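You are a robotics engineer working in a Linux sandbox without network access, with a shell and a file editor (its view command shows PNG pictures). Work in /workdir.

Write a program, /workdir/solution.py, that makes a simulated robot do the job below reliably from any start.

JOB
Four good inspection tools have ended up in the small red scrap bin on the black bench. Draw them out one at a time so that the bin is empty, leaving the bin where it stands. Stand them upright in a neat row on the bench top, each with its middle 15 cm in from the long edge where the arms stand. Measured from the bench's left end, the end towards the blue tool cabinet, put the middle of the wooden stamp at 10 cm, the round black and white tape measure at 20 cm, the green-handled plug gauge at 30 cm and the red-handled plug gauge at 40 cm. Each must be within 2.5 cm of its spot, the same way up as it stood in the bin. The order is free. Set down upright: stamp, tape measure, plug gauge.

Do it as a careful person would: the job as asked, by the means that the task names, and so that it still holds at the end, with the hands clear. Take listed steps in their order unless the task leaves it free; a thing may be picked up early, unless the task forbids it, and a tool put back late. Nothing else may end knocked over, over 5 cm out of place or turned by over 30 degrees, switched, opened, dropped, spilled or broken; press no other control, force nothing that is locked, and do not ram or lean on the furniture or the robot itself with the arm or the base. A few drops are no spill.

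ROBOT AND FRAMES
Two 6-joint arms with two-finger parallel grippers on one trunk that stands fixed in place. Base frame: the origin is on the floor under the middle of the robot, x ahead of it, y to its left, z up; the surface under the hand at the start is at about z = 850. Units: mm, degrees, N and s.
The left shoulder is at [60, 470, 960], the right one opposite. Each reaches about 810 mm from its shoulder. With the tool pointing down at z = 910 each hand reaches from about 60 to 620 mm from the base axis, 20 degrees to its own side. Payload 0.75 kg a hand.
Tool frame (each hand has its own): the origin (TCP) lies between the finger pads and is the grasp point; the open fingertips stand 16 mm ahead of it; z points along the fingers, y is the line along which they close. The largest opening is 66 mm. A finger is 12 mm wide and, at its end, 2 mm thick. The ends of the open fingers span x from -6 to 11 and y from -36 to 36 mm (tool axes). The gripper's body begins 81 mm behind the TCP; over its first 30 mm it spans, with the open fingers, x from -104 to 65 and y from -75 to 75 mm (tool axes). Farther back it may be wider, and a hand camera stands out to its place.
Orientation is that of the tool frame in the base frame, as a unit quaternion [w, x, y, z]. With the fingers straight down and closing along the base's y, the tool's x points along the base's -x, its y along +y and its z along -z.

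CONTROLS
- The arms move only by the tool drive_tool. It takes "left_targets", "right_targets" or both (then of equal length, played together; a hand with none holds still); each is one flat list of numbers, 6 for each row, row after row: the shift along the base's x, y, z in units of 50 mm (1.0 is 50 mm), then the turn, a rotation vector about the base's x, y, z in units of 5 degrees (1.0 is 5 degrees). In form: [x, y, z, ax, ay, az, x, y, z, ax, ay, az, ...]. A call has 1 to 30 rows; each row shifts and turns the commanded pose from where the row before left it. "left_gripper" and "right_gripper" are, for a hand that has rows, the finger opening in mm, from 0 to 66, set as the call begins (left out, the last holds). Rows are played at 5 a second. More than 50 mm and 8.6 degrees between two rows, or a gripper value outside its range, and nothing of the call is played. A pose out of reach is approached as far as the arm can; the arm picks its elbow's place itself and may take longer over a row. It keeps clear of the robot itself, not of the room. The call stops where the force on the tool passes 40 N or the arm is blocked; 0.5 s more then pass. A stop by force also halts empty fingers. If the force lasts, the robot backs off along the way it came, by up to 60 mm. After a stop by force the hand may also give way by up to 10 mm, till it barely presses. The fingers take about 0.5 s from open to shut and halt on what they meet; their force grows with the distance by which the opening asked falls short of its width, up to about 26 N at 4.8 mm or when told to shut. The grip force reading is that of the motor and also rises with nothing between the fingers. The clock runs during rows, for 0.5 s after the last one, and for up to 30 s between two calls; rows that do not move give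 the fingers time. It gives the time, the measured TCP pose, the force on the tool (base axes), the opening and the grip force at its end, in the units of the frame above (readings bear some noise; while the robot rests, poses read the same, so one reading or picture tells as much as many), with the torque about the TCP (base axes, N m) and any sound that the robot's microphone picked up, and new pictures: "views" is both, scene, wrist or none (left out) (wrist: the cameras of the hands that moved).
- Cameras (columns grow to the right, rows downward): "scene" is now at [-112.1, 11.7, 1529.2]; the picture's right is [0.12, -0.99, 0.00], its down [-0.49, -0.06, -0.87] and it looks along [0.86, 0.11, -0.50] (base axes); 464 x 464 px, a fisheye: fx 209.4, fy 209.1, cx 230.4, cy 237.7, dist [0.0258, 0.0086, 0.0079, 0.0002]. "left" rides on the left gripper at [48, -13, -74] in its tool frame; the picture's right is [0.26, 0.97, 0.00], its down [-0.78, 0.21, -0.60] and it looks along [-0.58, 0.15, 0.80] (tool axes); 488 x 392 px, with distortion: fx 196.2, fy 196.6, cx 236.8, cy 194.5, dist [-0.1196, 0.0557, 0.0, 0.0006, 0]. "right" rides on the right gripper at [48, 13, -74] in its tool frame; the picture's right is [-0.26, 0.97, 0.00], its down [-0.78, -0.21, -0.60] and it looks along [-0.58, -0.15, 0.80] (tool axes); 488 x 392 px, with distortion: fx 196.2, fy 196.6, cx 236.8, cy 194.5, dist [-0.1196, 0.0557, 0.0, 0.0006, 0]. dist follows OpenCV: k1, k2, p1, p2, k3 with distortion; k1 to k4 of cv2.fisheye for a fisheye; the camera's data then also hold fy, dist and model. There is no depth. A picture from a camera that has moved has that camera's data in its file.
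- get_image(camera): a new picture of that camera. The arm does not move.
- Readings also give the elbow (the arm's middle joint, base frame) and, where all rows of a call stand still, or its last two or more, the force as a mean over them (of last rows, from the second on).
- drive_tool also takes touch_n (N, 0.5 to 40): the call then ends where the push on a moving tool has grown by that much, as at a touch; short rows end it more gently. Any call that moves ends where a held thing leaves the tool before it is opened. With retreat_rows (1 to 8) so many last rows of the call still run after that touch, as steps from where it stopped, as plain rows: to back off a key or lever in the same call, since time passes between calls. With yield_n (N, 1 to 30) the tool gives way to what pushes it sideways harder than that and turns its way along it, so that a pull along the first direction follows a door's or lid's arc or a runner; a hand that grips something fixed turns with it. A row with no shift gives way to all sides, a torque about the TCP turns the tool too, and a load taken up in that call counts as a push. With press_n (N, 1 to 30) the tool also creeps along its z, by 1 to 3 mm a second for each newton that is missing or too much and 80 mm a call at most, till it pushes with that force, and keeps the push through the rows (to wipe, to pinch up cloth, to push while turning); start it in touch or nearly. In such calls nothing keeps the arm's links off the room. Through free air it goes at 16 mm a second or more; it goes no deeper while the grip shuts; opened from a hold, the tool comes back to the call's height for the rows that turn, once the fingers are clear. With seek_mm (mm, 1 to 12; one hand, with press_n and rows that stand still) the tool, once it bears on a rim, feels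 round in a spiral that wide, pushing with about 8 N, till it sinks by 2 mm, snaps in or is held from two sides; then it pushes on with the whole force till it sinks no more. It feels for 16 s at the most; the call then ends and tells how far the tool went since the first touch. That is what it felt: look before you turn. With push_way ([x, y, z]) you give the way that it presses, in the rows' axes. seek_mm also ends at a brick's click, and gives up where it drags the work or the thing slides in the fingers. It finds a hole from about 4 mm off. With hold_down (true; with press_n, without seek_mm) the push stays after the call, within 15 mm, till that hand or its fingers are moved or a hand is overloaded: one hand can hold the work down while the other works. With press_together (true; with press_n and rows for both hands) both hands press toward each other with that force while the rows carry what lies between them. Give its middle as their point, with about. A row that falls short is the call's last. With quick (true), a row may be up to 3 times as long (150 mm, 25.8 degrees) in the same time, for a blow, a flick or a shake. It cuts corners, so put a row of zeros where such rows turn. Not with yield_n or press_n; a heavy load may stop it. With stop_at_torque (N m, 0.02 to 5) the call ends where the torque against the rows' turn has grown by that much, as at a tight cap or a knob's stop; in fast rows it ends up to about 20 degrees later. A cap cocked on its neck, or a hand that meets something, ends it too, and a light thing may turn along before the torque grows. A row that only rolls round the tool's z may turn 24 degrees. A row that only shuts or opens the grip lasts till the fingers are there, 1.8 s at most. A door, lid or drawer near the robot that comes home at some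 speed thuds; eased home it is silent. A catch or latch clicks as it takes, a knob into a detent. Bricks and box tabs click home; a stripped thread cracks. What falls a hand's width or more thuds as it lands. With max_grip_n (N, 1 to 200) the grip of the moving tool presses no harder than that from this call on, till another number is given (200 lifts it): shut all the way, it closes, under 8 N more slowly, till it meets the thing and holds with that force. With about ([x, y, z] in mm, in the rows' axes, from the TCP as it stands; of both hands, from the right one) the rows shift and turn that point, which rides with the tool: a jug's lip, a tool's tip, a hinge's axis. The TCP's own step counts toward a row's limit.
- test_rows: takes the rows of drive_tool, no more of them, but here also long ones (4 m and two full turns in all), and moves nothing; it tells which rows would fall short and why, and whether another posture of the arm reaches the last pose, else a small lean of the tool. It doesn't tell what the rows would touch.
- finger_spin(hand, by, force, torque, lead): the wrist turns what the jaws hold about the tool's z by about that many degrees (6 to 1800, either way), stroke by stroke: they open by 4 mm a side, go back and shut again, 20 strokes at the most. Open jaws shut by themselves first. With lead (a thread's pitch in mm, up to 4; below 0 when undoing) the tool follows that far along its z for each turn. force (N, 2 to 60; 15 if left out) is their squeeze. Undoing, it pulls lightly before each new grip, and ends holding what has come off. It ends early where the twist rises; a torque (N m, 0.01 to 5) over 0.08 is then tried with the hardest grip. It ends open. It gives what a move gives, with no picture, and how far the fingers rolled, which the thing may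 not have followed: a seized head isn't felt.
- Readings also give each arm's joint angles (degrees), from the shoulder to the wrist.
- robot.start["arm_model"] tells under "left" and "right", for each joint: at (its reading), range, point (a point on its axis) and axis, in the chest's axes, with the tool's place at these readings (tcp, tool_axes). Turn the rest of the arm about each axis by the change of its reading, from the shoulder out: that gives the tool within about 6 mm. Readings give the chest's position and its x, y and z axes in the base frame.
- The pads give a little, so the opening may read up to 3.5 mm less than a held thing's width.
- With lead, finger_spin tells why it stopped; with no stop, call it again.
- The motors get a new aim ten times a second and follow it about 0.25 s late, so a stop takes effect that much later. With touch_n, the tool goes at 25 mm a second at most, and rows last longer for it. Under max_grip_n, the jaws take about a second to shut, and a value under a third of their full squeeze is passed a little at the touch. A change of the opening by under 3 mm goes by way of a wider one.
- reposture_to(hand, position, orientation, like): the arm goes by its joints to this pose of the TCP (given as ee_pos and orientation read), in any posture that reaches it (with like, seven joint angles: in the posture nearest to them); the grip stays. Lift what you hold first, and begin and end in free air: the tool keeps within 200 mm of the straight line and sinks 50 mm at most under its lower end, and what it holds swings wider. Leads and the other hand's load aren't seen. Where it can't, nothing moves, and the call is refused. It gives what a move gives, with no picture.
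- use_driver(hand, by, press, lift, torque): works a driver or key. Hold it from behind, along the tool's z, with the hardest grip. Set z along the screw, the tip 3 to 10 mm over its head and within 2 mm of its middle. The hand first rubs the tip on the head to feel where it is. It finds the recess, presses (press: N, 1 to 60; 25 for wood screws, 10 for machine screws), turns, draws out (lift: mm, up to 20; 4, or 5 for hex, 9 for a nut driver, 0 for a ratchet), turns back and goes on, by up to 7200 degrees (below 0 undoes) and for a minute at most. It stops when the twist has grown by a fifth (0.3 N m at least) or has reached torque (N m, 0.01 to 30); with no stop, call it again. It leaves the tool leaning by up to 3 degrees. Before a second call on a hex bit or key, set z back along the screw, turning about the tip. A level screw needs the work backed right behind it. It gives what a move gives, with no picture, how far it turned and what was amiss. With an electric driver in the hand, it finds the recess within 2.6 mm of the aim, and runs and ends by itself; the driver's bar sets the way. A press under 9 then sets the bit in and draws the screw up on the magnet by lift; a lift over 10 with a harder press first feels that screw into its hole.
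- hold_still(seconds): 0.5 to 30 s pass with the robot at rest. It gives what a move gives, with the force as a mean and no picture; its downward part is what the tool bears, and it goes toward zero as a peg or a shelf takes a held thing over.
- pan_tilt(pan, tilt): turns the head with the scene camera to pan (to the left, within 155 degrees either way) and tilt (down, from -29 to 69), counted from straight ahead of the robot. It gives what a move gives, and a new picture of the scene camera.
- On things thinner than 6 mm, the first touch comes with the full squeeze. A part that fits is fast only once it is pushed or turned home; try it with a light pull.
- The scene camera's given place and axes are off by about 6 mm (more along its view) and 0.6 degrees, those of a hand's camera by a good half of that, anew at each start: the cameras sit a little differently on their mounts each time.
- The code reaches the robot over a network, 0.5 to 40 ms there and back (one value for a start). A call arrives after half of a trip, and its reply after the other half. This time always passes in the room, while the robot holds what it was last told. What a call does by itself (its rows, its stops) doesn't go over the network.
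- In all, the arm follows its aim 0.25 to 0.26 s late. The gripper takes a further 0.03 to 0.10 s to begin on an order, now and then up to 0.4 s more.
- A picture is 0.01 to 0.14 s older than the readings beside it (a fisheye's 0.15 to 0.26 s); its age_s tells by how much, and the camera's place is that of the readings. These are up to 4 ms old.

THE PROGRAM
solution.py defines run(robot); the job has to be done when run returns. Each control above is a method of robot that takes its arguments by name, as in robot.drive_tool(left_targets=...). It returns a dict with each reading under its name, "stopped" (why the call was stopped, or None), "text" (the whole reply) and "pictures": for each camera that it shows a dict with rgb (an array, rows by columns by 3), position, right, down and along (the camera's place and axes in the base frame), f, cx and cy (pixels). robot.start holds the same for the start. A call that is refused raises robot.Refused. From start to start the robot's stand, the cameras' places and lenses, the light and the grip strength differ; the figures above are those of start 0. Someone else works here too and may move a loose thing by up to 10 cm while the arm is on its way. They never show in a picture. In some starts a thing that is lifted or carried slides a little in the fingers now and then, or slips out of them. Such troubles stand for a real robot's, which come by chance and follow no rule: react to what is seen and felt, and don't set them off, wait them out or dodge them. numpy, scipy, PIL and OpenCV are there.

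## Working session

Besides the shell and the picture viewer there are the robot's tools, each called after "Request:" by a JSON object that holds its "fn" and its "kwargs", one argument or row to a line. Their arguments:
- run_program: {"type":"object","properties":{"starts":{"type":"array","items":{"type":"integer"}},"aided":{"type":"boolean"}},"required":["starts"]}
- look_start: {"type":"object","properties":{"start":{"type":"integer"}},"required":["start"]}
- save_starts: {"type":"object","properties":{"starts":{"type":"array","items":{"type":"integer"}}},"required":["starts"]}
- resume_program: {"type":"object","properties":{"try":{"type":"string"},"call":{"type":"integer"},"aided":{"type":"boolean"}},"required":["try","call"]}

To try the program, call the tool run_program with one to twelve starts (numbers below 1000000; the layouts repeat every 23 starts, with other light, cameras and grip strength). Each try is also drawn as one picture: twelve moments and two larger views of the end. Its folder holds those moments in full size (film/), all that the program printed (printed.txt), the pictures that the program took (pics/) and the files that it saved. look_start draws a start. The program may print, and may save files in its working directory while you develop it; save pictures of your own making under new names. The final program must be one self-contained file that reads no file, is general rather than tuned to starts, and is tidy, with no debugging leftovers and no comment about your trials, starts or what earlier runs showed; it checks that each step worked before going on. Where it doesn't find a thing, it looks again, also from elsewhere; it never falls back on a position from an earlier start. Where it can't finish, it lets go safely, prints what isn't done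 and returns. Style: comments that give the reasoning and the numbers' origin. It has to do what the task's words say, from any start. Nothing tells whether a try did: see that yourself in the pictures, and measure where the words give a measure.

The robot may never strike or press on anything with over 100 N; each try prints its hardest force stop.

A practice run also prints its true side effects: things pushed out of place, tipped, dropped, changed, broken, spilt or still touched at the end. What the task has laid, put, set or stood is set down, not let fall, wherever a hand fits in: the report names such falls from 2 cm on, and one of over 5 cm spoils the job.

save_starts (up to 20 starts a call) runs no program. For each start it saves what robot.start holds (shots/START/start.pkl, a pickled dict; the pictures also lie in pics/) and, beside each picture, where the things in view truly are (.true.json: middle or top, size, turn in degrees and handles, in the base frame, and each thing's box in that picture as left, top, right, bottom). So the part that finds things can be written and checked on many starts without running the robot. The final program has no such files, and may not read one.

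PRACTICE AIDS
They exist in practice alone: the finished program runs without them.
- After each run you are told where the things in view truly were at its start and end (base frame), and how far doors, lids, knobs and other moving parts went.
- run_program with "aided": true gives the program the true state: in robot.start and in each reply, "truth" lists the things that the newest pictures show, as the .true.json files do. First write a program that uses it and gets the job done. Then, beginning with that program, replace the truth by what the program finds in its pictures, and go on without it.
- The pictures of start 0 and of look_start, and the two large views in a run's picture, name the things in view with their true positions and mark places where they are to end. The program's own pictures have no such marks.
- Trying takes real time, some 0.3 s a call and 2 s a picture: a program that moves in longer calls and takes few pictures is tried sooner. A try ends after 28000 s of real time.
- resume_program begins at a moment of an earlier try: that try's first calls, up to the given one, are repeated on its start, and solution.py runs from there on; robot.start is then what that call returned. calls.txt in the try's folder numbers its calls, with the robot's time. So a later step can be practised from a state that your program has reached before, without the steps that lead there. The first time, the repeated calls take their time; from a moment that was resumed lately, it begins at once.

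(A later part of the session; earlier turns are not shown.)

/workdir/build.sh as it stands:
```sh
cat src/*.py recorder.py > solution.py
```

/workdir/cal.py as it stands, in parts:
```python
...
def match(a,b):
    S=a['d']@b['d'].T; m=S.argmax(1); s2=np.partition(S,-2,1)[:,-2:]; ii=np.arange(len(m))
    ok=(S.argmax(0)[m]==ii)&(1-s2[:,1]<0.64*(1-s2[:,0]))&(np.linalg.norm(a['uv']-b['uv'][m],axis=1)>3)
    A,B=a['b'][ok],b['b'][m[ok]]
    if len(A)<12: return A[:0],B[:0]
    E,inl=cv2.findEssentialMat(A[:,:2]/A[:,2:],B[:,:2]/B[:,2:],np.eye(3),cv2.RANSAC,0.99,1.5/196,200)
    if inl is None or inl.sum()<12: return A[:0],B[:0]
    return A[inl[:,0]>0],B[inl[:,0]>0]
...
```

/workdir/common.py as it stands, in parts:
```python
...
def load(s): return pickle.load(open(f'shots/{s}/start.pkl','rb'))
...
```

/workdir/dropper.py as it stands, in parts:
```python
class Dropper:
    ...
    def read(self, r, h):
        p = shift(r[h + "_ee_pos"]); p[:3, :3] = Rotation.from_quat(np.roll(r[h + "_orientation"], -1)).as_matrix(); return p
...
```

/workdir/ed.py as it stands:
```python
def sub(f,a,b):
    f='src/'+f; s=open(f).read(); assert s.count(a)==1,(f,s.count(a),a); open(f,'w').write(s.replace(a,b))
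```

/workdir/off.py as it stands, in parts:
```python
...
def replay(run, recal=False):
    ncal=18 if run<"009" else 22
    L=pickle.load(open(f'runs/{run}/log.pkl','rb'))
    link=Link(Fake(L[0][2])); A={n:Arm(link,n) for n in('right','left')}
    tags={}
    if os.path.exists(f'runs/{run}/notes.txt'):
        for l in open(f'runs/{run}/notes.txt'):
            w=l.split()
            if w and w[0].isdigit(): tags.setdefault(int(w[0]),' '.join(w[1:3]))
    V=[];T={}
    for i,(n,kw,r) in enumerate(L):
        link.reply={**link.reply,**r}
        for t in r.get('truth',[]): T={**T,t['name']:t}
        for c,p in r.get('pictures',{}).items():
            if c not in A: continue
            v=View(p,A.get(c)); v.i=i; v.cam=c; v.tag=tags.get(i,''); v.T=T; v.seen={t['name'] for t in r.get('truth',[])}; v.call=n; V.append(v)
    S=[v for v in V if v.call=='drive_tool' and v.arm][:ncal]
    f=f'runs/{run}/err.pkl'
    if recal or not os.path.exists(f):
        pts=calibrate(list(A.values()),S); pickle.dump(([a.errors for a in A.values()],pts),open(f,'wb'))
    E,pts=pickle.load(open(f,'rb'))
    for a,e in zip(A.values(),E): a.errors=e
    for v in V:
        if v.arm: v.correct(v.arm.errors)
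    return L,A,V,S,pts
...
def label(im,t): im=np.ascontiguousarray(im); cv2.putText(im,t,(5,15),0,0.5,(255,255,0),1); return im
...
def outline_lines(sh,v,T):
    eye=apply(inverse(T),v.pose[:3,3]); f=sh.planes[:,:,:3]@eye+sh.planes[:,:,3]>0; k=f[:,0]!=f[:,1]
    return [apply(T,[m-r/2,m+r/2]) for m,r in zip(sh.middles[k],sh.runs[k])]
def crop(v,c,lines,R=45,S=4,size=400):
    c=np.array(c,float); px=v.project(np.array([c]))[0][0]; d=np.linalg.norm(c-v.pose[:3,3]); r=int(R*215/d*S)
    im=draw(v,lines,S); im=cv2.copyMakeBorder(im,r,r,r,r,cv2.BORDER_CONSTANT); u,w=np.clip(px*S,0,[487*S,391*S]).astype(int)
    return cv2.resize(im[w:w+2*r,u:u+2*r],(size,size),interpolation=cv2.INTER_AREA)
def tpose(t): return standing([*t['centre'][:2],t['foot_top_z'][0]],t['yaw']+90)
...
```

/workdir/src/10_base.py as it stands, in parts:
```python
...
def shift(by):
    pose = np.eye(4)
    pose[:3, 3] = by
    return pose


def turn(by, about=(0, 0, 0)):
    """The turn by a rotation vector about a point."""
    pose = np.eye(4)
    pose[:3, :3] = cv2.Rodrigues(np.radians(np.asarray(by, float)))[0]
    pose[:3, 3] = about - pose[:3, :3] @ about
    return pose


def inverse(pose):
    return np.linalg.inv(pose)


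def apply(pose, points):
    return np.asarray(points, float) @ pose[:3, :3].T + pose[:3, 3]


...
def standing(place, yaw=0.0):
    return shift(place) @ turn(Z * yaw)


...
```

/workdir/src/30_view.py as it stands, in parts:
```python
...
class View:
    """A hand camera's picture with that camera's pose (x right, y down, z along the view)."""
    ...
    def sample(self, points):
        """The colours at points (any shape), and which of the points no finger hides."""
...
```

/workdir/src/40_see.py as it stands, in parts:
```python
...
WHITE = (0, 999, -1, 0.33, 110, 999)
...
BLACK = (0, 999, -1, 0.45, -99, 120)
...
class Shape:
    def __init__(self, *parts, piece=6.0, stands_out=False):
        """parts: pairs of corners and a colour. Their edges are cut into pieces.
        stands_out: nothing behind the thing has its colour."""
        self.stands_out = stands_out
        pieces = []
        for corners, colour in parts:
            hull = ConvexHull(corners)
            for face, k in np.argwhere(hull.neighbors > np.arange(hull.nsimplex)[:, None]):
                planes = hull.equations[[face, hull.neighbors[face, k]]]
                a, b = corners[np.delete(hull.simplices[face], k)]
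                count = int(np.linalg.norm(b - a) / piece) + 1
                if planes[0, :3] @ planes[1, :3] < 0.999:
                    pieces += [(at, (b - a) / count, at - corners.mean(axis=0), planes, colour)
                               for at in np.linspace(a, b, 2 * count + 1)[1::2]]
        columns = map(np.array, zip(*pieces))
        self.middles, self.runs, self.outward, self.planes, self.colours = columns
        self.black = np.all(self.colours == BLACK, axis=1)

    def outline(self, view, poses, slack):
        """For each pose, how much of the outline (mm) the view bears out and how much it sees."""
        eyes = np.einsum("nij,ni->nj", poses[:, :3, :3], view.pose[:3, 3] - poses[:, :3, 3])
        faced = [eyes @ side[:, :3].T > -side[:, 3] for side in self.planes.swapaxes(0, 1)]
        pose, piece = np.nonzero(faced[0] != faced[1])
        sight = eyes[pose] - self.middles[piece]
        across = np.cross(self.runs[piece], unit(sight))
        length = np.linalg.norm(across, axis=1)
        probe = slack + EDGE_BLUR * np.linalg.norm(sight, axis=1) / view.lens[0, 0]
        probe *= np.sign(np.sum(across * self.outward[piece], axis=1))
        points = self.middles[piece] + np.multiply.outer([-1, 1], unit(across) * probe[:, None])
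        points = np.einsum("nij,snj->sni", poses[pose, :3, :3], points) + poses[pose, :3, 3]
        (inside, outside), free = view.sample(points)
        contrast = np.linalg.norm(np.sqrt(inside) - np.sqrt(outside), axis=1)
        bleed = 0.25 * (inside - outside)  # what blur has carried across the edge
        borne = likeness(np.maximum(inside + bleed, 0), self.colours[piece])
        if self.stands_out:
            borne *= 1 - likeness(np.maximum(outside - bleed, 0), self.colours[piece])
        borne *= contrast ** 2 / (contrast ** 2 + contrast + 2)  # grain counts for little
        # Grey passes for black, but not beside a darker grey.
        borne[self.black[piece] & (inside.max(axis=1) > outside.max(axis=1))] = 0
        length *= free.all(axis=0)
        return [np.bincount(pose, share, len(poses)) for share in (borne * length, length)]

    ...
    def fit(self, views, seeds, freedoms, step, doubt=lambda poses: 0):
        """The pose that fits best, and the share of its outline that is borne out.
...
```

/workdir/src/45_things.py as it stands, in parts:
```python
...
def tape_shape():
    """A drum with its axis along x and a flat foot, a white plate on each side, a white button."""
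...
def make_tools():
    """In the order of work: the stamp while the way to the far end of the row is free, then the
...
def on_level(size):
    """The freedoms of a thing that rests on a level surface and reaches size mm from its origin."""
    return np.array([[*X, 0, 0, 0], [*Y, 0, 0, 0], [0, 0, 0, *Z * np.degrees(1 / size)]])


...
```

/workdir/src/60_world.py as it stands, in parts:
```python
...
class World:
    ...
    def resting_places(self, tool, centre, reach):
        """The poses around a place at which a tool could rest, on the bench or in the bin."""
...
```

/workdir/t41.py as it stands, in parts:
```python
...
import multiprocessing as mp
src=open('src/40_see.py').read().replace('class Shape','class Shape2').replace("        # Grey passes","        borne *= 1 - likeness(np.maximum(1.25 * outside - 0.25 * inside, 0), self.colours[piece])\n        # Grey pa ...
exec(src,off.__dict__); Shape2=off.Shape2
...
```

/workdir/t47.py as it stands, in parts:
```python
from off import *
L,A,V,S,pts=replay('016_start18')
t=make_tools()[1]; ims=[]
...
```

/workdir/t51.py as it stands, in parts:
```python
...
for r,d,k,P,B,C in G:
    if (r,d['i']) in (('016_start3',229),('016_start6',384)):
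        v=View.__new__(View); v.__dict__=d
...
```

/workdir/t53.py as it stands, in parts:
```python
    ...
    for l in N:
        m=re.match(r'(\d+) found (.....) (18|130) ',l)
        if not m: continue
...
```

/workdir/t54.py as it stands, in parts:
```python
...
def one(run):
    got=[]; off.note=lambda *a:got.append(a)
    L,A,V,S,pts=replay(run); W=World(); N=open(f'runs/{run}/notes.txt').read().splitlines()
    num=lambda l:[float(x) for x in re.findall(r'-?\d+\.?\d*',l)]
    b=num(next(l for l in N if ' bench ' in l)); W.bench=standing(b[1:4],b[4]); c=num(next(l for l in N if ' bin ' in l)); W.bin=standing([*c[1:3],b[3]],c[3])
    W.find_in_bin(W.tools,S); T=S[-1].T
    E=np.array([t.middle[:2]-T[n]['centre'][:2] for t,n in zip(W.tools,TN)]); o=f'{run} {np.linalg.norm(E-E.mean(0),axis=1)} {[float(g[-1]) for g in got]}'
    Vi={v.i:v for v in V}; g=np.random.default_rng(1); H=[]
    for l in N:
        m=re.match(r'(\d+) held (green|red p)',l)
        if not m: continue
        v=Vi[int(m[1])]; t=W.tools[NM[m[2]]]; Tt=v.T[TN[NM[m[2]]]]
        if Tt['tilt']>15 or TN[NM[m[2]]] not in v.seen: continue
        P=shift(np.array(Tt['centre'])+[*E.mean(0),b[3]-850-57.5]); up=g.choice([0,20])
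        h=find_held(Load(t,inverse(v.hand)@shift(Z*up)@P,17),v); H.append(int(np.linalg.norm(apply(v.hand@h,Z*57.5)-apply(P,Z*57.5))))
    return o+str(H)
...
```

Request:
{"fn": "run_program", "kwargs": {
  "starts": [2001,3112,4223,5334,6445,7556,8667,9778,10889,21990,32101,43212],
  "aided": false
}}

```text
start 2001: the program ran to its end; ended at 600 s after 331 calls; force stops 0; side effects: none; picture: runs/018_start2001/film.png
truly, at the start (base frame, mm): rubber stamp middle [355.0, -170.0, 893.0], turned -90.0 degrees; bench front strip top [425.0, -450.0, 850.0], turned -90.0 degrees; tape measure middle [420.0, -170.0, 887.0], turned -90.0 degrees; green plug gauge middle [490.0, -140.0, 911.0], turned -90.0 degrees; red plug gauge middle [490.0, -200.0, 911.0], turned -90.0 degrees; scrap tray middle [430.0, -170.0, 912.0], turned -90.0 degrees; job card middle [630.0, 210.0, 851.0], turned -87.0 degrees; drilled flange middle [660.0, -100.0, 866.0], turned -145.0 degrees; scrubbing brush middle [647.0, -325.0, 892.0], turned 0.0 degrees
truly, at the end (base frame, mm): rubber stamp middle [455.0, 300.0, 889.0], turned 86.0 degrees; bench front strip top [425.0, -450.0, 850.0], turned -90.0 degrees; tape measure middle [455.0, 197.0, 883.0], turned 91.0 degrees; green plug gauge middle [454.0, 99.0, 907.0], turned -73.0 degrees; red plug gauge middle [452.0, 0.0, 907.0], turned -15.0 degrees; scrap tray middle [430.0, -170.0, 912.0], turned -90.0 degrees; scrubbing brush middle [647.0, -325.0, 892.0], turned 0.0 degrees
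truly, parts that move: parts scale tare button slides from 0 (shut) to 2 (open) mm: -0 at the start, -0 to -0 on the way, -0 at the end
tape measure: the right arm was stopped: stopped in row 12 (right hand): the held thing left the tool; the commanded pose is now the measured one
Done: the bin is empty and the four tools stand in their row.

start 3112: the program ran to its end; ended at 457 s after 262 calls; force stops 0; side effects: none; picture: runs/018_start3112/film.png
truly, at the start (base frame, mm): rubber stamp middle [255.0, -170.0, 893.0], turned -90.0 degrees; bench front strip top [325.0, -450.0, 850.0], turned -90.0 degrees; tape measure middle [320.0, -170.0, 887.0], turned -90.0 degrees; green plug gauge middle [390.0, -140.0, 911.0], turned -90.0 degrees; red plug gauge middle [390.0, -200.0, 911.0], turned -90.0 degrees; scrap tray middle [330.0, -170.0, 912.0], turned -90.0 degrees; job card middle [530.0, 210.0, 851.0], turned -87.0 degrees; drilled flange middle [560.0, -100.0, 866.0], turned -145.0 degrees; scrubbing brush middle [547.0, -325.0, 892.0], turned 0.0 degrees; bolt middle [645.0, 150.0, 857.0], turned -66.0 degrees; bolt middle [675.0, 85.0, 857.0], turned -128.0 degrees; nut middle [700.0, 255.0, 853.0], turned -90.0 degrees; bronze bush middle [700.0, -275.0, 864.0], turned -90.0 degrees; bolt middle [715.0, 160.0, 857.0], turned -98.0 degrees
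truly, at the end (base frame, mm): rubber stamp middle [350.0, 295.0, 889.0], turned 85.0 degrees; bench front strip top [325.0, -450.0, 850.0], turned -90.0 degrees; tape measure middle [348.0, 196.0, 883.0], turned 92.0 degrees; green plug gauge middle [348.0, 99.0, 907.0], turned -81.0 degrees; red plug gauge middle [349.0, 1.0, 907.0], turned -1.0 degrees; scrap tray middle [330.0, -170.0, 912.0], turned -90.0 degrees; scrubbing brush middle [547.0, -325.0, 892.0], turned 0.0 degrees; turned flange middle [560.0, -550.0, 866.0], turned -100.0 degrees; washer middle [575.0, 335.0, 851.0], turned -90.0 degrees; job card middle [530.0, 210.0, 851.0], turned -87.0 degrees
Done: the bin is empty and the four tools stand in their row.

start 4223: the program ran to its end; ended at 451 s after 268 calls; force stops 0; side effects: none; picture: runs/018_start4223/film.png
truly, at the start (base frame, mm): rubber stamp middle [305.0, -170.0, 893.0], turned -90.0 degrees; bench front strip top [375.0, -450.0, 850.0], turned -90.0 degrees; tape measure middle [370.0, -170.0, 887.0], turned -90.0 degrees; green plug gauge middle [440.0, -140.0, 911.0], turned -90.0 degrees; red plug gauge middle [440.0, -200.0, 911.0], turned -90.0 degrees; scrap tray middle [380.0, -170.0, 912.0], turned -90.0 degrees; drilled flange middle [610.0, -100.0, 866.0], turned -145.0 degrees; job card middle [580.0, 210.0, 851.0], turned -87.0 degrees; scrubbing brush middle [597.0, -325.0, 892.0], turned 0.0 degrees; bolt middle [695.0, 150.0, 857.0], turned -66.0 degrees
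truly, at the end (base frame, mm): rubber stamp middle [403.0, 300.0, 889.0], turned 88.0 degrees; bench front strip top [375.0, -450.0, 850.0], turned -90.0 degrees; tape measure middle [399.0, 193.0, 883.0], turned -89.0 degrees; green plug gauge middle [398.0, 102.0, 907.0], turned -104.0 degrees; red plug gauge middle [396.0, 0.0, 907.0], turned -14.0 degrees; scrap tray middle [380.0, -170.0, 912.0], turned -90.0 degrees; scrubbing brush middle [597.0, -325.0, 892.0], turned 0.0 degrees; washer middle [625.0, 335.0, 851.0], turned -90.0 degrees; job card middle [580.0, 210.0, 851.0], turned -87.0 degrees
truly, parts that move: parts scale tare button slides from 0 (shut) to 2 (open) mm: -0 at the start, -0 to -0 on the way, -0 at the end
Done: the bin is empty and the four tools stand in their row.

start 5334: the program ran to its end; ended at 603 s after 342 calls; force stops 0; side effects: none; picture: runs/018_start5334/film.png
truly, at the start (base frame, mm): rubber stamp middle [305.0, -170.0, 893.0], turned -90.0 degrees; bench front strip top [375.0, -450.0, 850.0], turned -90.0 degrees; tape measure middle [370.0, -170.0, 887.0], turned -90.0 degrees; green plug gauge middle [440.0, -140.0, 911.0], turned -90.0 degrees; red plug gauge middle [440.0, -200.0, 911.0], turned -90.0 degrees; scrap tray middle [380.0, -170.0, 912.0], turned -90.0 degrees; drilled flange middle [610.0, -100.0, 866.0], turned -145.0 degrees; scrubbing brush middle [597.0, -325.0, 892.0], turned 0.0 degrees; job card middle [580.0, 210.0, 851.0], turned -87.0 degrees
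truly, at the end (base frame, mm): rubber stamp middle [404.0, 299.0, 889.0], turned 89.0 degrees; bench front strip top [375.0, -450.0, 850.0], turned -90.0 degrees; tape measure middle [401.0, 199.0, 883.0], turned 90.0 degrees; green plug gauge middle [400.0, 99.0, 907.0], turned -95.0 degrees; red plug gauge middle [398.0, 5.0, 907.0], turned -14.0 degrees; scrap tray middle [380.0, -170.0, 912.0], turned -90.0 degrees; scrubbing brush middle [597.0, -325.0, 892.0], turned 0.0 degrees; washer middle [625.0, 335.0, 851.0], turned -90.0 degrees; job card middle [580.0, 210.0, 851.0], turned -87.0 degrees; turned flange middle [610.0, -550.0, 866.0], turned -100.0 degrees
truly, parts that move: parts scale tare button slides from 0 (shut) to 2 (open) mm: -0 at the start, -0 to -0 on the way, -0 at the end
green plug gauge: the right arm was stopped: stopped in row 12 (right hand): the held thing left the tool; the commanded pose is now the measured one
Done: the bin is empty and the four tools stand in their row.

start 6445: the program ran to its end; ended at 453 s after 265 calls; force stops 0; side effects: none; picture: runs/018_start6445/film.png
truly, at the start (base frame, mm): rubber stamp middle [305.0, -170.0, 893.0], turned -90.0 degrees; bench front strip top [375.0, -450.0, 850.0], turned -90.0 degrees; tape measure middle [370.0, -170.0, 887.0], turned -90.0 degrees; green plug gauge middle [440.0, -140.0, 911.0], turned -90.0 degrees; red plug gauge middle [440.0, -200.0, 911.0], turned -90.0 degrees; scrap tray middle [380.0, -170.0, 912.0], turned -90.0 degrees; job card middle [580.0, 210.0, 851.0], turned -87.0 degrees; drilled flange middle [610.0, -100.0, 866.0], turned -145.0 degrees; scrubbing brush middle [597.0, -325.0, 892.0], turned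 0.0 degrees; bolt middle [695.0, 150.0, 857.0], turned -66.0 degrees; bolt middle [725.0, 85.0, 857.0], turned -128.0 degrees
truly, at the end (base frame, mm): rubber stamp middle [402.0, 294.0, 889.0], turned 96.0 degrees; bench front strip top [375.0, -450.0, 850.0], turned -90.0 degrees; tape measure middle [402.0, 197.0, 883.0], turned 93.0 degrees; green plug gauge middle [400.0, 100.0, 907.0], turned -45.0 degrees; red plug gauge middle [399.0, 4.0, 907.0], turned -15.0 degrees; scrap tray middle [380.0, -170.0, 912.0], turned -90.0 degrees; scrubbing brush middle [597.0, -325.0, 892.0], turned 0.0 degrees; job card middle [580.0, 210.0, 851.0], turned -87.0 degrees; washer middle [625.0, 335.0, 851.0], turned -90.0 degrees
truly, parts that move: parts scale tare button slides from 0 (shut) to 2 (open) mm: -0 at the start, -0 to -0 on the way, -0 at the end
Done: the bin is empty and the four tools stand in their row.

start 7556: the program ran to its end; ended at 2585 s after 683 calls; force stops 0; side effects: none; picture: runs/018_start7556/film.png
truly, at the start (base frame, mm): rubber stamp middle [355.0, -170.0, 893.0], turned -90.0 degrees; bench front strip top [425.0, -450.0, 850.0], turned -90.0 degrees; tape measure middle [420.0, -170.0, 887.0], turned -90.0 degrees; green plug gauge middle [490.0, -140.0, 911.0], turned -90.0 degrees; red plug gauge middle [490.0, -200.0, 911.0], turned -90.0 degrees; scrap tray middle [430.0, -170.0, 912.0], turned -90.0 degrees; drilled flange middle [660.0, -100.0, 866.0], turned -145.0 degrees; scrubbing brush middle [647.0, -325.0, 892.0], turned 0.0 degrees; job card middle [630.0, 210.0, 851.0], turned -87.0 degrees
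truly, at the end (base frame, mm): rubber stamp middle [454.0, 297.0, 889.0], turned 89.0 degrees; bench front strip top [425.0, -450.0, 850.0], turned -90.0 degrees; tape measure middle [449.0, 196.0, 883.0], turned 90.0 degrees; green plug gauge middle [451.0, 98.0, 907.0], turned -69.0 degrees; red plug gauge middle [448.0, -3.0, 907.0], turned -14.0 degrees; scrap tray middle [430.0, -170.0, 912.0], turned -90.0 degrees; scrubbing brush middle [647.0, -325.0, 892.0], turned 0.0 degrees
truly, parts that move: parts scale tare button slides from 0 (shut) to 2 (open) mm: -0 at the start, -0 to -0 on the way, -0 at the end
tape measure: it is not where it should be
tape measure: it is not where it should be
tape measure: it is not where it should be
tape measure: it is not where it should be
Done: the bin is empty and the four tools stand in their row.

start 8667: the program ran to its end; ended at 484 s after 274 calls; force stops 0; side effects: none; picture: runs/018_start8667/film.png
truly, at the start (base frame, mm): rubber stamp middle [305.0, -170.0, 893.0], turned -90.0 degrees; bench front strip top [375.0, -450.0, 850.0], turned -90.0 degrees; tape measure middle [370.0, -170.0, 887.0], turned -90.0 degrees; green plug gauge middle [440.0, -140.0, 911.0], turned -90.0 degrees; red plug gauge middle [440.0, -200.0, 911.0], turned -90.0 degrees; scrap tray middle [380.0, -170.0, 912.0], turned -90.0 degrees; drilled flange middle [610.0, -100.0, 866.0], turned -145.0 degrees; job card middle [580.0, 210.0, 851.0], turned -87.0 degrees; scrubbing brush middle [597.0, -325.0, 892.0], turned 0.0 degrees; bolt middle [695.0, 150.0, 857.0], turned -66.0 degrees; bolt middle [725.0, 85.0, 857.0], turned -128.0 degrees
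truly, at the end (base frame, mm): rubber stamp middle [403.0, 300.0, 889.0], turned 89.0 degrees; bench front strip top [375.0, -450.0, 850.0], turned -90.0 degrees; tape measure middle [403.0, 197.0, 883.0], turned 90.0 degrees; green plug gauge middle [405.0, 96.0, 907.0], turned -45.0 degrees; red plug gauge middle [399.0, -3.0, 907.0], turned 2.0 degrees; scrap tray middle [380.0, -170.0, 912.0], turned -90.0 degrees; scrubbing brush middle [597.0, -325.0, 892.0], turned 0.0 degrees; turned flange middle [610.0, -550.0, 866.0], turned -100.0 degrees
truly, parts that move: parts scale tare button slides from 0 (shut) to 2 (open) mm: -0 at the start, -0 to -0 on the way, -0 at the end
Done: the bin is empty and the four tools stand in their row.

start 9778: the program ran to its end; ended at 446 s after 264 calls; force stops 0; side effects: none; picture: runs/018_start9778/film.png
truly, at the start (base frame, mm): rubber stamp middle [355.0, -170.0, 893.0], turned -90.0 degrees; bench front strip top [425.0, -450.0, 850.0], turned -90.0 degrees; tape measure middle [420.0, -170.0, 887.0], turned -90.0 degrees; green plug gauge middle [490.0, -140.0, 911.0], turned -90.0 degrees; red plug gauge middle [490.0, -200.0, 911.0], turned -90.0 degrees; scrap tray middle [430.0, -170.0, 912.0], turned -90.0 degrees; job card middle [630.0, 210.0, 851.0], turned -87.0 degrees; drilled flange middle [660.0, -100.0, 866.0], turned -145.0 degrees; scrubbing brush middle [647.0, -325.0, 892.0], turned 0.0 degrees
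truly, at the end (base frame, mm): rubber stamp middle [452.0, 304.0, 889.0], turned 89.0 degrees; bench front strip top [425.0, -450.0, 850.0], turned -90.0 degrees; tape measure middle [451.0, 203.0, 883.0], turned -88.0 degrees; green plug gauge middle [451.0, 102.0, 907.0], turned -88.0 degrees; red plug gauge middle [449.0, 4.0, 907.0], turned -14.0 degrees; scrap tray middle [430.0, -170.0, 912.0], turned -90.0 degrees
truly, parts that move: parts scale tare button slides from 0 (shut) to 2 (open) mm: -0 at the start, -0 to -0 on the way, -0 at the end
Done: the bin is empty and the four tools stand in their row.

start 10889: the program ran to its end; ended at 455 s after 266 calls; force stops 0; side effects: none; picture: runs/018_start10889/film.png
truly, at the start (base frame, mm): rubber stamp middle [255.0, -170.0, 893.0], turned -90.0 degrees; bench front strip top [325.0, -450.0, 850.0], turned -90.0 degrees; tape measure middle [320.0, -170.0, 887.0], turned -90.0 degrees; green plug gauge middle [390.0, -140.0, 911.0], turned -90.0 degrees; red plug gauge middle [390.0, -200.0, 911.0], turned -90.0 degrees; scrap tray middle [330.0, -170.0, 912.0], turned -90.0 degrees; drilled flange middle [560.0, -100.0, 866.0], turned -145.0 degrees; scrubbing brush middle [547.0, -325.0, 892.0], turned 0.0 degrees; job card middle [530.0, 210.0, 851.0], turned -87.0 degrees; bronze bush middle [700.0, -275.0, 864.0], turned -90.0 degrees; bolt middle [645.0, 150.0, 857.0], turned -66.0 degrees
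truly, at the end (base frame, mm): rubber stamp middle [353.0, 301.0, 889.0], turned 93.0 degrees; bench front strip top [325.0, -450.0, 850.0], turned -90.0 degrees; tape measure middle [352.0, 195.0, 883.0], turned -90.0 degrees; green plug gauge middle [353.0, 98.0, 907.0], turned -80.0 degrees; red plug gauge middle [355.0, 3.0, 907.0], turned -14.0 degrees; scrap tray middle [330.0, -170.0, 912.0], turned -90.0 degrees; scrubbing brush middle [547.0, -325.0, 892.0], turned 0.0 degrees; washer middle [575.0, 335.0, 851.0], turned -90.0 degrees; turned flange middle [560.0, -550.0, 866.0], turned -100.0 degrees; job card middle [530.0, 210.0, 851.0], turned -87.0 degrees
Done: the bin is empty and the four tools stand in their row.

start 21990: the program ran to its end; ended at 450 s after 258 calls; force stops 0; side effects: none; picture: runs/018_start21990/film.png
truly, at the start (base frame, mm): rubber stamp middle [305.0, -170.0, 893.0], turned -90.0 degrees; bench front strip top [375.0, -450.0, 850.0], turned -90.0 degrees; tape measure middle [370.0, -170.0, 887.0], turned -90.0 degrees; green plug gauge middle [440.0, -140.0, 911.0], turned -90.0 degrees; red plug gauge middle [440.0, -200.0, 911.0], turned -90.0 degrees; scrap tray middle [380.0, -170.0, 912.0], turned -90.0 degrees; drilled flange middle [610.0, -100.0, 866.0], turned -145.0 degrees; scrubbing brush middle [597.0, -325.0, 892.0], turned 0.0 degrees; job card middle [580.0, 210.0, 851.0], turned -87.0 degrees
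truly, at the end (base frame, mm): rubber stamp middle [402.0, 299.0, 889.0], turned 92.0 degrees; bench front strip top [375.0, -450.0, 850.0], turned -90.0 degrees; tape measure middle [400.0, 195.0, 883.0], turned -92.0 degrees; green plug gauge middle [399.0, 100.0, 907.0], turned -43.0 degrees; red plug gauge middle [399.0, -2.0, 907.0], turned -1.0 degrees; scrap tray middle [380.0, -170.0, 912.0], turned -90.0 degrees; scrubbing brush middle [597.0, -325.0, 892.0], turned 0.0 degrees; job card middle [580.0, 210.0, 851.0], turned -87.0 degrees; washer middle [625.0, 335.0, 851.0], turned -90.0 degrees
truly, parts that move: parts scale tare button slides from 0 (shut) to 2 (open) mm: -0 at the start, -0 to -0 on the way, -0 at the end
Done: the bin is empty and the four tools stand in their row.

start 32101: the program ran to its end; ended at 458 s after 262 calls; force stops 0; side effects: none; picture: runs/018_start32101/film.png
truly, at the start (base frame, mm): rubber stamp middle [305.0, -170.0, 893.0], turned -90.0 degrees; bench front strip top [375.0, -450.0, 850.0], turned -90.0 degrees; tape measure middle [370.0, -170.0, 887.0], turned -90.0 degrees; green plug gauge middle [440.0, -140.0, 911.0], turned -90.0 degrees; red plug gauge middle [440.0, -200.0, 911.0], turned -90.0 degrees; scrap tray middle [380.0, -170.0, 912.0], turned -90.0 degrees; job card middle [580.0, 210.0, 851.0], turned -87.0 degrees; drilled flange middle [610.0, -100.0, 866.0], turned -145.0 degrees; scrubbing brush middle [597.0, -325.0, 892.0], turned 0.0 degrees
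truly, at the end (base frame, mm): rubber stamp middle [406.0, 302.0, 889.0], turned 89.0 degrees; bench front strip top [375.0, -450.0, 850.0], turned -90.0 degrees; tape measure middle [401.0, 200.0, 883.0], turned 92.0 degrees; green plug gauge middle [403.0, 98.0, 907.0], turned -44.0 degrees; red plug gauge middle [403.0, -3.0, 907.0], turned -30.0 degrees; scrap tray middle [380.0, -170.0, 912.0], turned -90.0 degrees; scrubbing brush middle [597.0, -325.0, 892.0], turned 0.0 degrees; turned flange middle [610.0, -550.0, 866.0], turned -100.0 degrees; washer middle [625.0, 335.0, 851.0], turned -90.0 degrees; job card middle [580.0, 210.0, 851.0], turned -87.0 degrees
truly, parts that move: parts scale tare button slides from 0 (shut) to 2 (open) mm: -0 at the start, -0 to -0 on the way, -0 at the end
Done: the bin is empty and the four tools stand in their row.

start 43212: the program ran to its end; ended at 461 s after 261 calls; force stops 0; side effects: none; picture: runs/018_start43212/film.png
truly, at the start (base frame, mm): rubber stamp middle [305.0, -170.0, 893.0], turned -90.0 degrees; bench front strip top [375.0, -450.0, 850.0], turned -90.0 degrees; tape measure middle [370.0, -170.0, 887.0], turned -90.0 degrees; green plug gauge middle [440.0, -140.0, 911.0], turned -90.0 degrees; red plug gauge middle [440.0, -200.0, 911.0], turned -90.0 degrees; scrap tray middle [380.0, -170.0, 912.0], turned -90.0 degrees; scrubbing brush middle [597.0, -325.0, 892.0], turned 0.0 degrees; drilled flange middle [610.0, -100.0, 866.0], turned -145.0 degrees; job card middle [580.0, 210.0, 851.0], turned -87.0 degrees; bolt middle [695.0, 150.0, 857.0], turned -66.0 degrees; bolt middle [725.0, 85.0, 857.0], turned -128.0 degrees; bronze bush middle [750.0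, -275.0, 864.0], turned -90.0 degrees; bronze bush middle [750.0, -317.0, 864.0], turned -70.0 degrees
truly, at the end (base frame, mm): rubber stamp middle [404.0, 300.0, 889.0], turned 93.0 degrees; bench front strip top [375.0, -450.0, 850.0], turned -90.0 degrees; tape measure middle [402.0, 197.0, 883.0], turned 89.0 degrees; green plug gauge middle [404.0, 98.0, 907.0], turned -58.0 degrees; red plug gauge middle [402.0, -6.0, 907.0], turned -18.0 degrees; scrap tray middle [380.0, -170.0, 912.0], turned -90.0 degrees; scrubbing brush middle [597.0, -325.0, 892.0], turned 0.0 degrees; turned flange middle [610.0, -550.0, 866.0], turned -100.0 degrees
truly, parts that move: parts scale tare button slides from 0 (shut) to 2 (open) mm: -0 at the start, -0 to -0 on the way, -0 at the end
Done: the bin is empty and the four tools stand in their row.
```

```bash
cd /workdir && cp solution.py solution_018.py && cp -r src src_bak_018 && sh build.sh
```

```text
(no output)
```

Request:
{"fn": "run_program", "kwargs": {
  "starts": [7556],
  "aided": true
}}

```text
start 7556: the program ran to its end; ended at 2097 s after 598 calls; force stops 0; side effects: none; picture: runs/019_start7556/film.png
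truly, at the start (base frame, mm): rubber stamp middle [355.0, -170.0, 893.0], turned -90.0 degrees; bench front strip top [425.0, -450.0, 850.0], turned -90.0 degrees; tape measure middle [420.0, -170.0, 887.0], turned -90.0 degrees; green plug gauge middle [490.0, -140.0, 911.0], turned -90.0 degrees; red plug gauge middle [490.0, -200.0, 911.0], turned -90.0 degrees; scrap tray middle [430.0, -170.0, 912.0], turned -90.0 degrees; drilled flange middle [660.0, -100.0, 866.0], turned -145.0 degrees; scrubbing brush middle [647.0, -325.0, 892.0], turned 0.0 degrees; job card middle [630.0, 210.0, 851.0], turned -87.0 degrees
truly, at the end (base frame, mm): rubber stamp middle [457.0, 296.0, 889.0], turned 89.0 degrees; bench front strip top [425.0, -450.0, 850.0], turned -90.0 degrees; tape measure middle [452.0, 196.0, 883.0], turned 90.0 degrees; green plug gauge middle [454.0, 94.0, 907.0], turned -71.0 degrees; red plug gauge middle [451.0, -3.0, 907.0], turned 2.0 degrees; scrap tray middle [430.0, -170.0, 912.0], turned -90.0 degrees; scrubbing brush middle [647.0, -325.0, 892.0], turned 0.0 degrees
truly, parts that move: parts scale tare button slides from 0 (shut) to 2 (open) mm: -0 at the start, -0 to -0 on the way, -0 at the end
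```

```bash
cd /workdir && cp solution_018.py solution.py; grep "tape" runs/019_start7556/notes.txt | cut -c1-110 | head -70
```

```text
45 found tape  130 [ 414.4 -171.2  852.7] -1 0 0.27
259 found tape  130 [ 414.  -170.7  852.7] 0 0 0.33
265 found tape  130 [ 414.1 -170.8  852.7] 0 0 0.36
271 found tape  130 [ 414.4 -171.1  852.7] -1 0 0.23
277 found tape  130 [ 414.7 -170.8  852.7] -2 0 0.29
283 found tape  130 [602.7 -32.3 848.7] 107 0 0.13
289 found tape  130 [ 673.8 -190.3  848.7] -94 0 0.16
296 found tape  130 [476.4  17.1 848.7] 69 0 0.11
302 found tape  130 [599.4 162.1 848.7] -126 0 0.17
309 found tape  130 [ 328.8 -286.2  848.7] 151 0 0.01
315 found tape  130 [ 548.9 -315.9  848.7] 179 0 0.18
322 found tape  130 [282.1 108.7 848.7] 1 0 0.41
328 found tape  130 [600.7 232.4 848.7] 5 0 0.19
334 found tape  130 [312.6 254.6 848.7] -15 0 0.11
340 found tape  130 [602.9 255.9 848.7] 94 0 0.21
340 plan tape  left 4 [282.1 108.7 881.7 -89.3   0.    0. ] 17 [447.4 198.2 881.7 -90.6   0.    0. ]
343 found tape  18 [305.6  93.6 848.7] 177 0 0.15
343 found tape  110 [378.6  61.3 848.7] 74 0 0.0
343 PRINT tape measure: it is not where it should be
349 found tape  130 [315.6 -20.3 848.7] -1 0 0.14
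355 found tape  130 [478.1  16.4 848.7] 69 0 0.11
361 found tape  130 [282.2 110.6 848.7] 0 0 0.41
368 found tape  130 [ 414.4 -171.3  852.7] -2 0 0.26
375 found tape  130 [316.4 262.9 848.7] -9 0 0.14
381 found tape  130 [597.6 163.6 848.7] -128 0 0.16
387 found tape  130 [600.8 232.6 848.7] 4 0 0.18
394 found tape  130 [ 414.1 -171.2  852.7] 0 0 0.37
400 found tape  130 [603.5 -31.6 848.7] 107 0 0.13
407 found tape  130 [602.9 256.1 848.7] 93 0 0.21
414 found tape  130 [ 414.6 -170.2  852.7] -3 0 0.28
420 found tape  130 [ 621.  -165.8  848.7] 19 0 0.15
426 found tape  130 [ 328.4 -291.2  848.7] 129 0 0.01
432 found tape  130 [ 548.7 -317.4  848.7] 180 0 0.18
432 plan tape  left 4 [282.2 110.6 881.7 -90.2   0.    0. ] 17 [447.4 198.2 881.7 -90.6   0.    0. ]
436 found tape  18 [305.8 107.  848.7] 176 0 0.15
436 found tape  110 [371.1  38.6 848.7] -151 0 0.0
436 PRINT tape measure: it is not where it should be
442 found tape  130 [315.  -20.2 848.7] 0 0 0.12
448 found tape  130 [478.4  15.8 848.7] 69 0 0.11
454 found tape  130 [282.4 108.7 848.7] 0 0 0.34
461 found tape  130 [ 414.  -171.6  852.7] -1 0 0.23
468 found tape  130 [316.3 262.6 848.7] -10 0 0.16
474 found tape  130 [660.4 -42.3 848.7] -16 0 0.17
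480 found tape  130 [601.1 232.1 848.7] 7 0 0.18
487 found tape  130 [ 414.  -171.   852.7] 0 0 0.35
493 found tape  130 [609.8 -69.  848.7] -80 0 0.15
500 found tape  130 [603.2 256.4 848.7] 93 0 0.21
507 found tape  130 [ 415.1 -170.   852.7] -2 0 0.29
513 found tape  130 [ 621.3 -165.4  848.7] 18 0 0.14
519 found tape  130 [ 329.6 -289.2  848.7] 171 0 0.0
525 found tape  130 [ 548.8 -317.7  848.7] -180 0 0.19
525 plan tape  right 39 [ 414.  -171.   885.7  -90.4   -5.     0. ] 9 [350.  -20.7 881.7  89.4  -5.    0. ]
528 found tape  18 [ 414.5 -170.4  852.7] 1 0 0.34
528 found tape  110 [ 414.5 -170.4  852.7] 1 0 0.34
531 found tape  18 [ 414.3 -170.8  852.7] 1 0 0.23
531 found tape  110 [ 414.3 -170.7  852.7] 1 0 0.23
536 held tape  [2.9 2.6 1.7] [-0.3 -0.  -1.5] 0.22
539 held tape  [-0.6 -1.3  0.7] [-2.1  0.1  0.4] 0.23
547 down tape  -0.4 4.9 31.6
551 found tape  18 [350.6 -17.5 848.7] 179 0 0.33
551 found tape  110 [350.6 -17.5 848.7] 179 0 0.33
551 plan tape  left 11 [350.6 -17.5 881.7 -91.2  10.   -0. ] 11 [447.4 198.2 881.7 -90.6  10.   -0. ]
555 found tape  18 [350.7 -17.5 848.7] 178 0 0.44
559 found tape  18 [350.8 -17.5 848.7] 177 0 0.36
559 found tape  110 [350.8 -17.4 848.7] 177 0 0.36
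567 held tape  [-2.3 -0.7  1.5] [-0.2  0.5 -4.8] 0.23
569 held tape  [-2.3 -1.4  2.8] [-1.3  0.3 -6.2] 0.2
579 down tape  -2.7 4.9 31.6
584 found tape  18 [446.9 198.2 848.7] 179 0 0.43
590 found tape  18 [447.  196.3 848.7] -180 0 0.35
```

```bash
cd /workdir && cat > t55.py <<'E'
from off import *
L,A,V,S,pts=replay('019_start7556'); t=make_tools()[3]; ims=[]
for v in V:
    if v.i in (259,528,531,551,559,322):
        T=v.T['tape measure']; P=shift([-5.7,-1,-1.3])@tpose(T)
        if v.i==322: P=standing([282.1,108.7,848.7],1)
        c=apply(P,Z*33)
        ims.append(label(np.vstack([crop(v,c,[],55,size=300),crop(v,c,outline_lines(t.shape,v,P),55,size=300)]),str(v.i)))
        if v.i in(259,528,551,559):
            q=apply(P,[[19,15,33],[-19,15,33],[19,-15,40],[-19,-15,40],[0,0,68],[0,-21,63],[0,60,0]]); print(v.i,v.cam,cv2.cvtColor(np.float32(v.sample(q)[0][None]),cv2.COLOR_RGB2HSV)[0][:,1:].T*[[100],[1]], np.percentile(v.rgb,[10,50,90,99]))
cv2.imwrite('o.png',np.hstack(ims)[...,::-1])
E
python t55.py
```

```text
259 right [[  5.7   3.   22.6   5.6  18.9   2.9  67.7]
 [ 65.9 117.8  71.2 103.8  44.6 160.7  61.6]] [ 22.  45. 141. 188.]
528 right [[ 12.4  10.4   8.    6.   19.4   1.8  69.4]
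 [ 95.5  70.1 107.1  92.7  46.8 164.3  61.8]] [ 17.  41. 113. 197.]
551 right [[  6.1  26.6   6.2  19.6  21.    4.8   2.8]
 [148.5  33.7 118.7  41.   39.1 149.5  26.2]] [ 20.  42. 105. 176.]
559 left [[  7.1  23.7   4.9  21.5  21.1   2.   19.1]
 [179.9  38.7 123.2  46.8  43.8 160.4  54.7]] [ 25.  53. 121. 215.]
```

View /workdir/o.png

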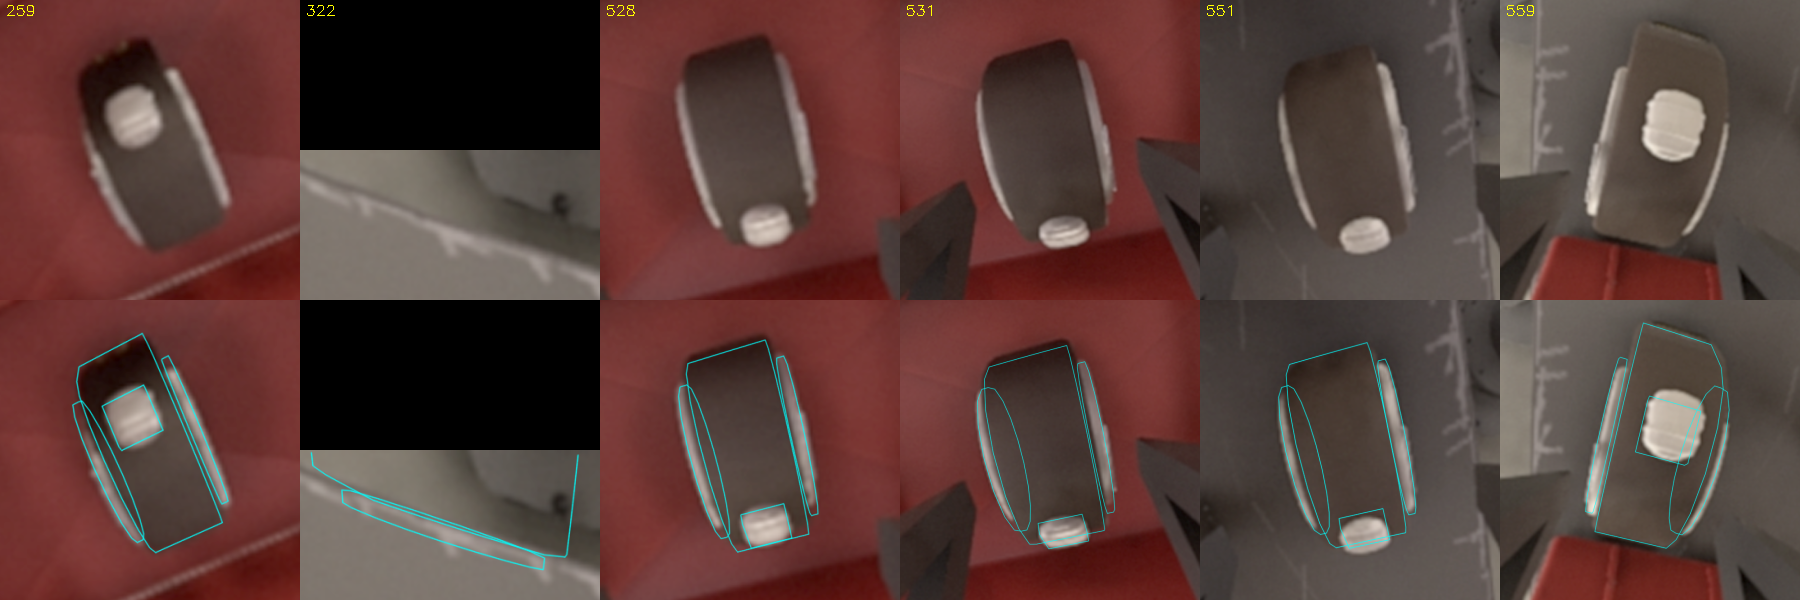

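```bash
cd /workdir && cat > t56.py <<'E'
from off import *
import off
out=[]
for run in ['019_start7556','016_start29','016_start21','016_start18','016_start3','016_start24','013_start32','013_start30','013_start26','013_start34','013_start27','013_start28']:
    L,A,V,S,pts=replay(run); N=open(f'runs/{run}/notes.txt').read().splitlines()
    num=lambda l:[float(x) for x in re.findall(r'-?\d+\.?\d*',l)]
    b=num(next(l for l in N if ' bench ' in l)); c=num(next(l for l in N if ' bin ' in l))
    d=np.array(c[1:3])-np.array(S[-1].T['tape measure']['centre'][:2])-[10,0]; B,C=standing(b[1:4],b[4]),standing([*c[1:3],b[3]],c[3])
    def add(kind,vs):
        T=vs[-1].T['tape measure']
        P=tpose(T); P[:2,3]+=d; P[2,3]+=b[3]-850
        if kind=='search' or T['tilt']<5: out.append((run,kind,[{k:x for k,x in v.__dict__.items() if k not in('arm','T')} for v in vs],P,B,C))
    add('survey',sorted(S,key=lambda v:np.linalg.norm(v.hand[:2,3]-C[:2,3]))[:5]); n=0
    for l in N:
        m=re.match(r'(\d+) found (.....) (18|130) ',l)
        if not m or int(m[1])<60: continue
        vs=[v for v in V if v.i<=int(m[1])]
        if m[3]=='18' and m[2]=='tape ' and np.linalg.norm(np.array(num(l)[2:4])-vs[-1].T['tape measure']['centre'][:2])<30: add('near',vs[-1:])
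        if m[3]=='130' and not any(x.startswith(m[1]+' bin') for x in N) and n<16: add('search',vs[-2:]); n+=1
pickle.dump(out,open('tapes.pkl','wb')); print(len(out))
E
python t56.py 2>&1 | tail -3
python - <<'E'
from ed import sub
sub('40_see.py','''        self.black = np.all(self.colours == BLACK, axis=1)
''','''        self.black, self.white = (np.all(self.colours == grey, axis=1) for grey in (BLACK, WHITE))
''')
sub('40_see.py','''        # Grey passes for black, but not beside a darker grey.
        borne[self.black[piece] & (inside.max(axis=1) > outside.max(axis=1))] = 0
''','''        # Grey passes for black only beside something lighter, for white beside something darker.
        borne[self.black[piece] & (inside.max(axis=1) > outside.max(axis=1))] = 0
        borne[self.white[piece] & (inside.min(axis=1) < outside.min(axis=1))] = 0
''')
E
cat > t57.py <<'E'
from off import *
import off, multiprocessing as mp
G=pickle.load(open('tapes.pkl','rb')); off.note=lambda *a:None
SH=[]
for w,rel in ((110,0),(85,1),(65,1)):
    off.WHITE=(0,999,-1,0.33,w,999); s=tape_shape(); s.white&=bool(rel); SH.append(s)
def mk(d): v=View.__new__(View); v.__dict__=d; return v
def one(j):
    r,kind,ds,P,B,C=G[j]; vs=[mk(d) for d in ds]; W=World(); W.bench,W.bin=B,C; t=W.tools[3]; row=[]
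    c=P[:3,3]+[3,4,0]; reach=18; doubt=lambda Q:0
    if kind=='search':
        c=np.mean([apply(v.hand,Z*215) for v in vs],0); reach=130
        doubt=lambda Q:999*((np.linalg.norm((Q-P)[:,:2,3],axis=1)<70)|((inverse(B)@Q)[:,0,3]<0)|((inverse(B)@Q)[:,1,3]>0))
    pl=W.resting_places(t,c,reach)
    if not len(pl): return r,'none',row
    seeds=np.concatenate([pl@turn(Z*y) for y in range(0,360,20)])
    for s in SH:
        p,sh=s.fit(vs,seeds,on_level(35),8,doubt); row.append([np.linalg.norm((p-P)[:2,3]),sh,*p[:2,3]])
    return r,kind,row
if __name__=='__main__':
    with mp.Pool(2) as p: R=p.map(one,range(len(G)),1)
    np.set_printoptions(precision=2)
    for k in('survey','near','search'):
        M=np.array([r[2] for r in R if r[1]==k]); print(k,len(M),'>6',(M[...,0]>6).sum(0)); print(np.percentile(M[...,1],[0,10,50,90,100],0).T)
    for r in R:
        if r[1]=='search' and np.max(np.array(r[2])[:,1])>0.25: print(r[0],np.array(r[2])[:,1:].ravel())
E
time python t57.py
```

```text
168
Still running in the background as job /tmp/bash_jobs.1000/0cdf38d6525f (pid 8022).
```

```bash
cat /tmp/bash_jobs.1000/0cdf38d6525f/std*; ps aux --sort=-%cpu | head -5 | cut -c1-160; free -m; ls -la /workdir/*.pkl; df -h /workdir | tail -1
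```

```text
168
USER       PID %CPU %MEM    VSZ   RSS TTY      STAT START   TIME COMMAND
root       676  0.5  0.0      0     0 ?        I    01:39   3:19 [kdamond.0]
               total        used        free      shared  buff/cache   available
Mem:            3984        1484        2484          13         259        2500
Swap:              0           0           0
-rw-r--r-- 1 agent agent  850993198 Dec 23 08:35 /workdir/gauges.pkl
-rw-r--r-- 1 agent agent 1032712777 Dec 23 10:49 /workdir/tapes.pkl
/dev/vda        252G   11G   71G  14% /
```

```bash
cat /tmp/bash_jobs.1000/0cdf38d6525f/std*
```

```text
real	18m47.555s
user	34m14.351s
sys	2m32.547s
168
survey 12 >6 [0 0 0]
[[0.27 0.33 0.44 0.55 0.58]
 [0.36 0.4  0.45 0.58 0.6 ]
 [0.4  0.42 0.46 0.59 0.6 ]]
near 88 >6 [0 0 0]
[[0.23 0.33 0.44 0.52 0.57]
 [0.27 0.38 0.46 0.53 0.59]
 [0.28 0.4  0.47 0.53 0.59]]
search 68 >6 [68 68 68]
[[0.   0.   0.17 0.21 0.25]
 [0.   0.06 0.17 0.21 0.25]
 [0.   0.09 0.17 0.21 0.26]]
016_start29 [   0.25  302.97 -202.19    0.25  303.36 -202.12    0.26  302.71 -203.29]
```

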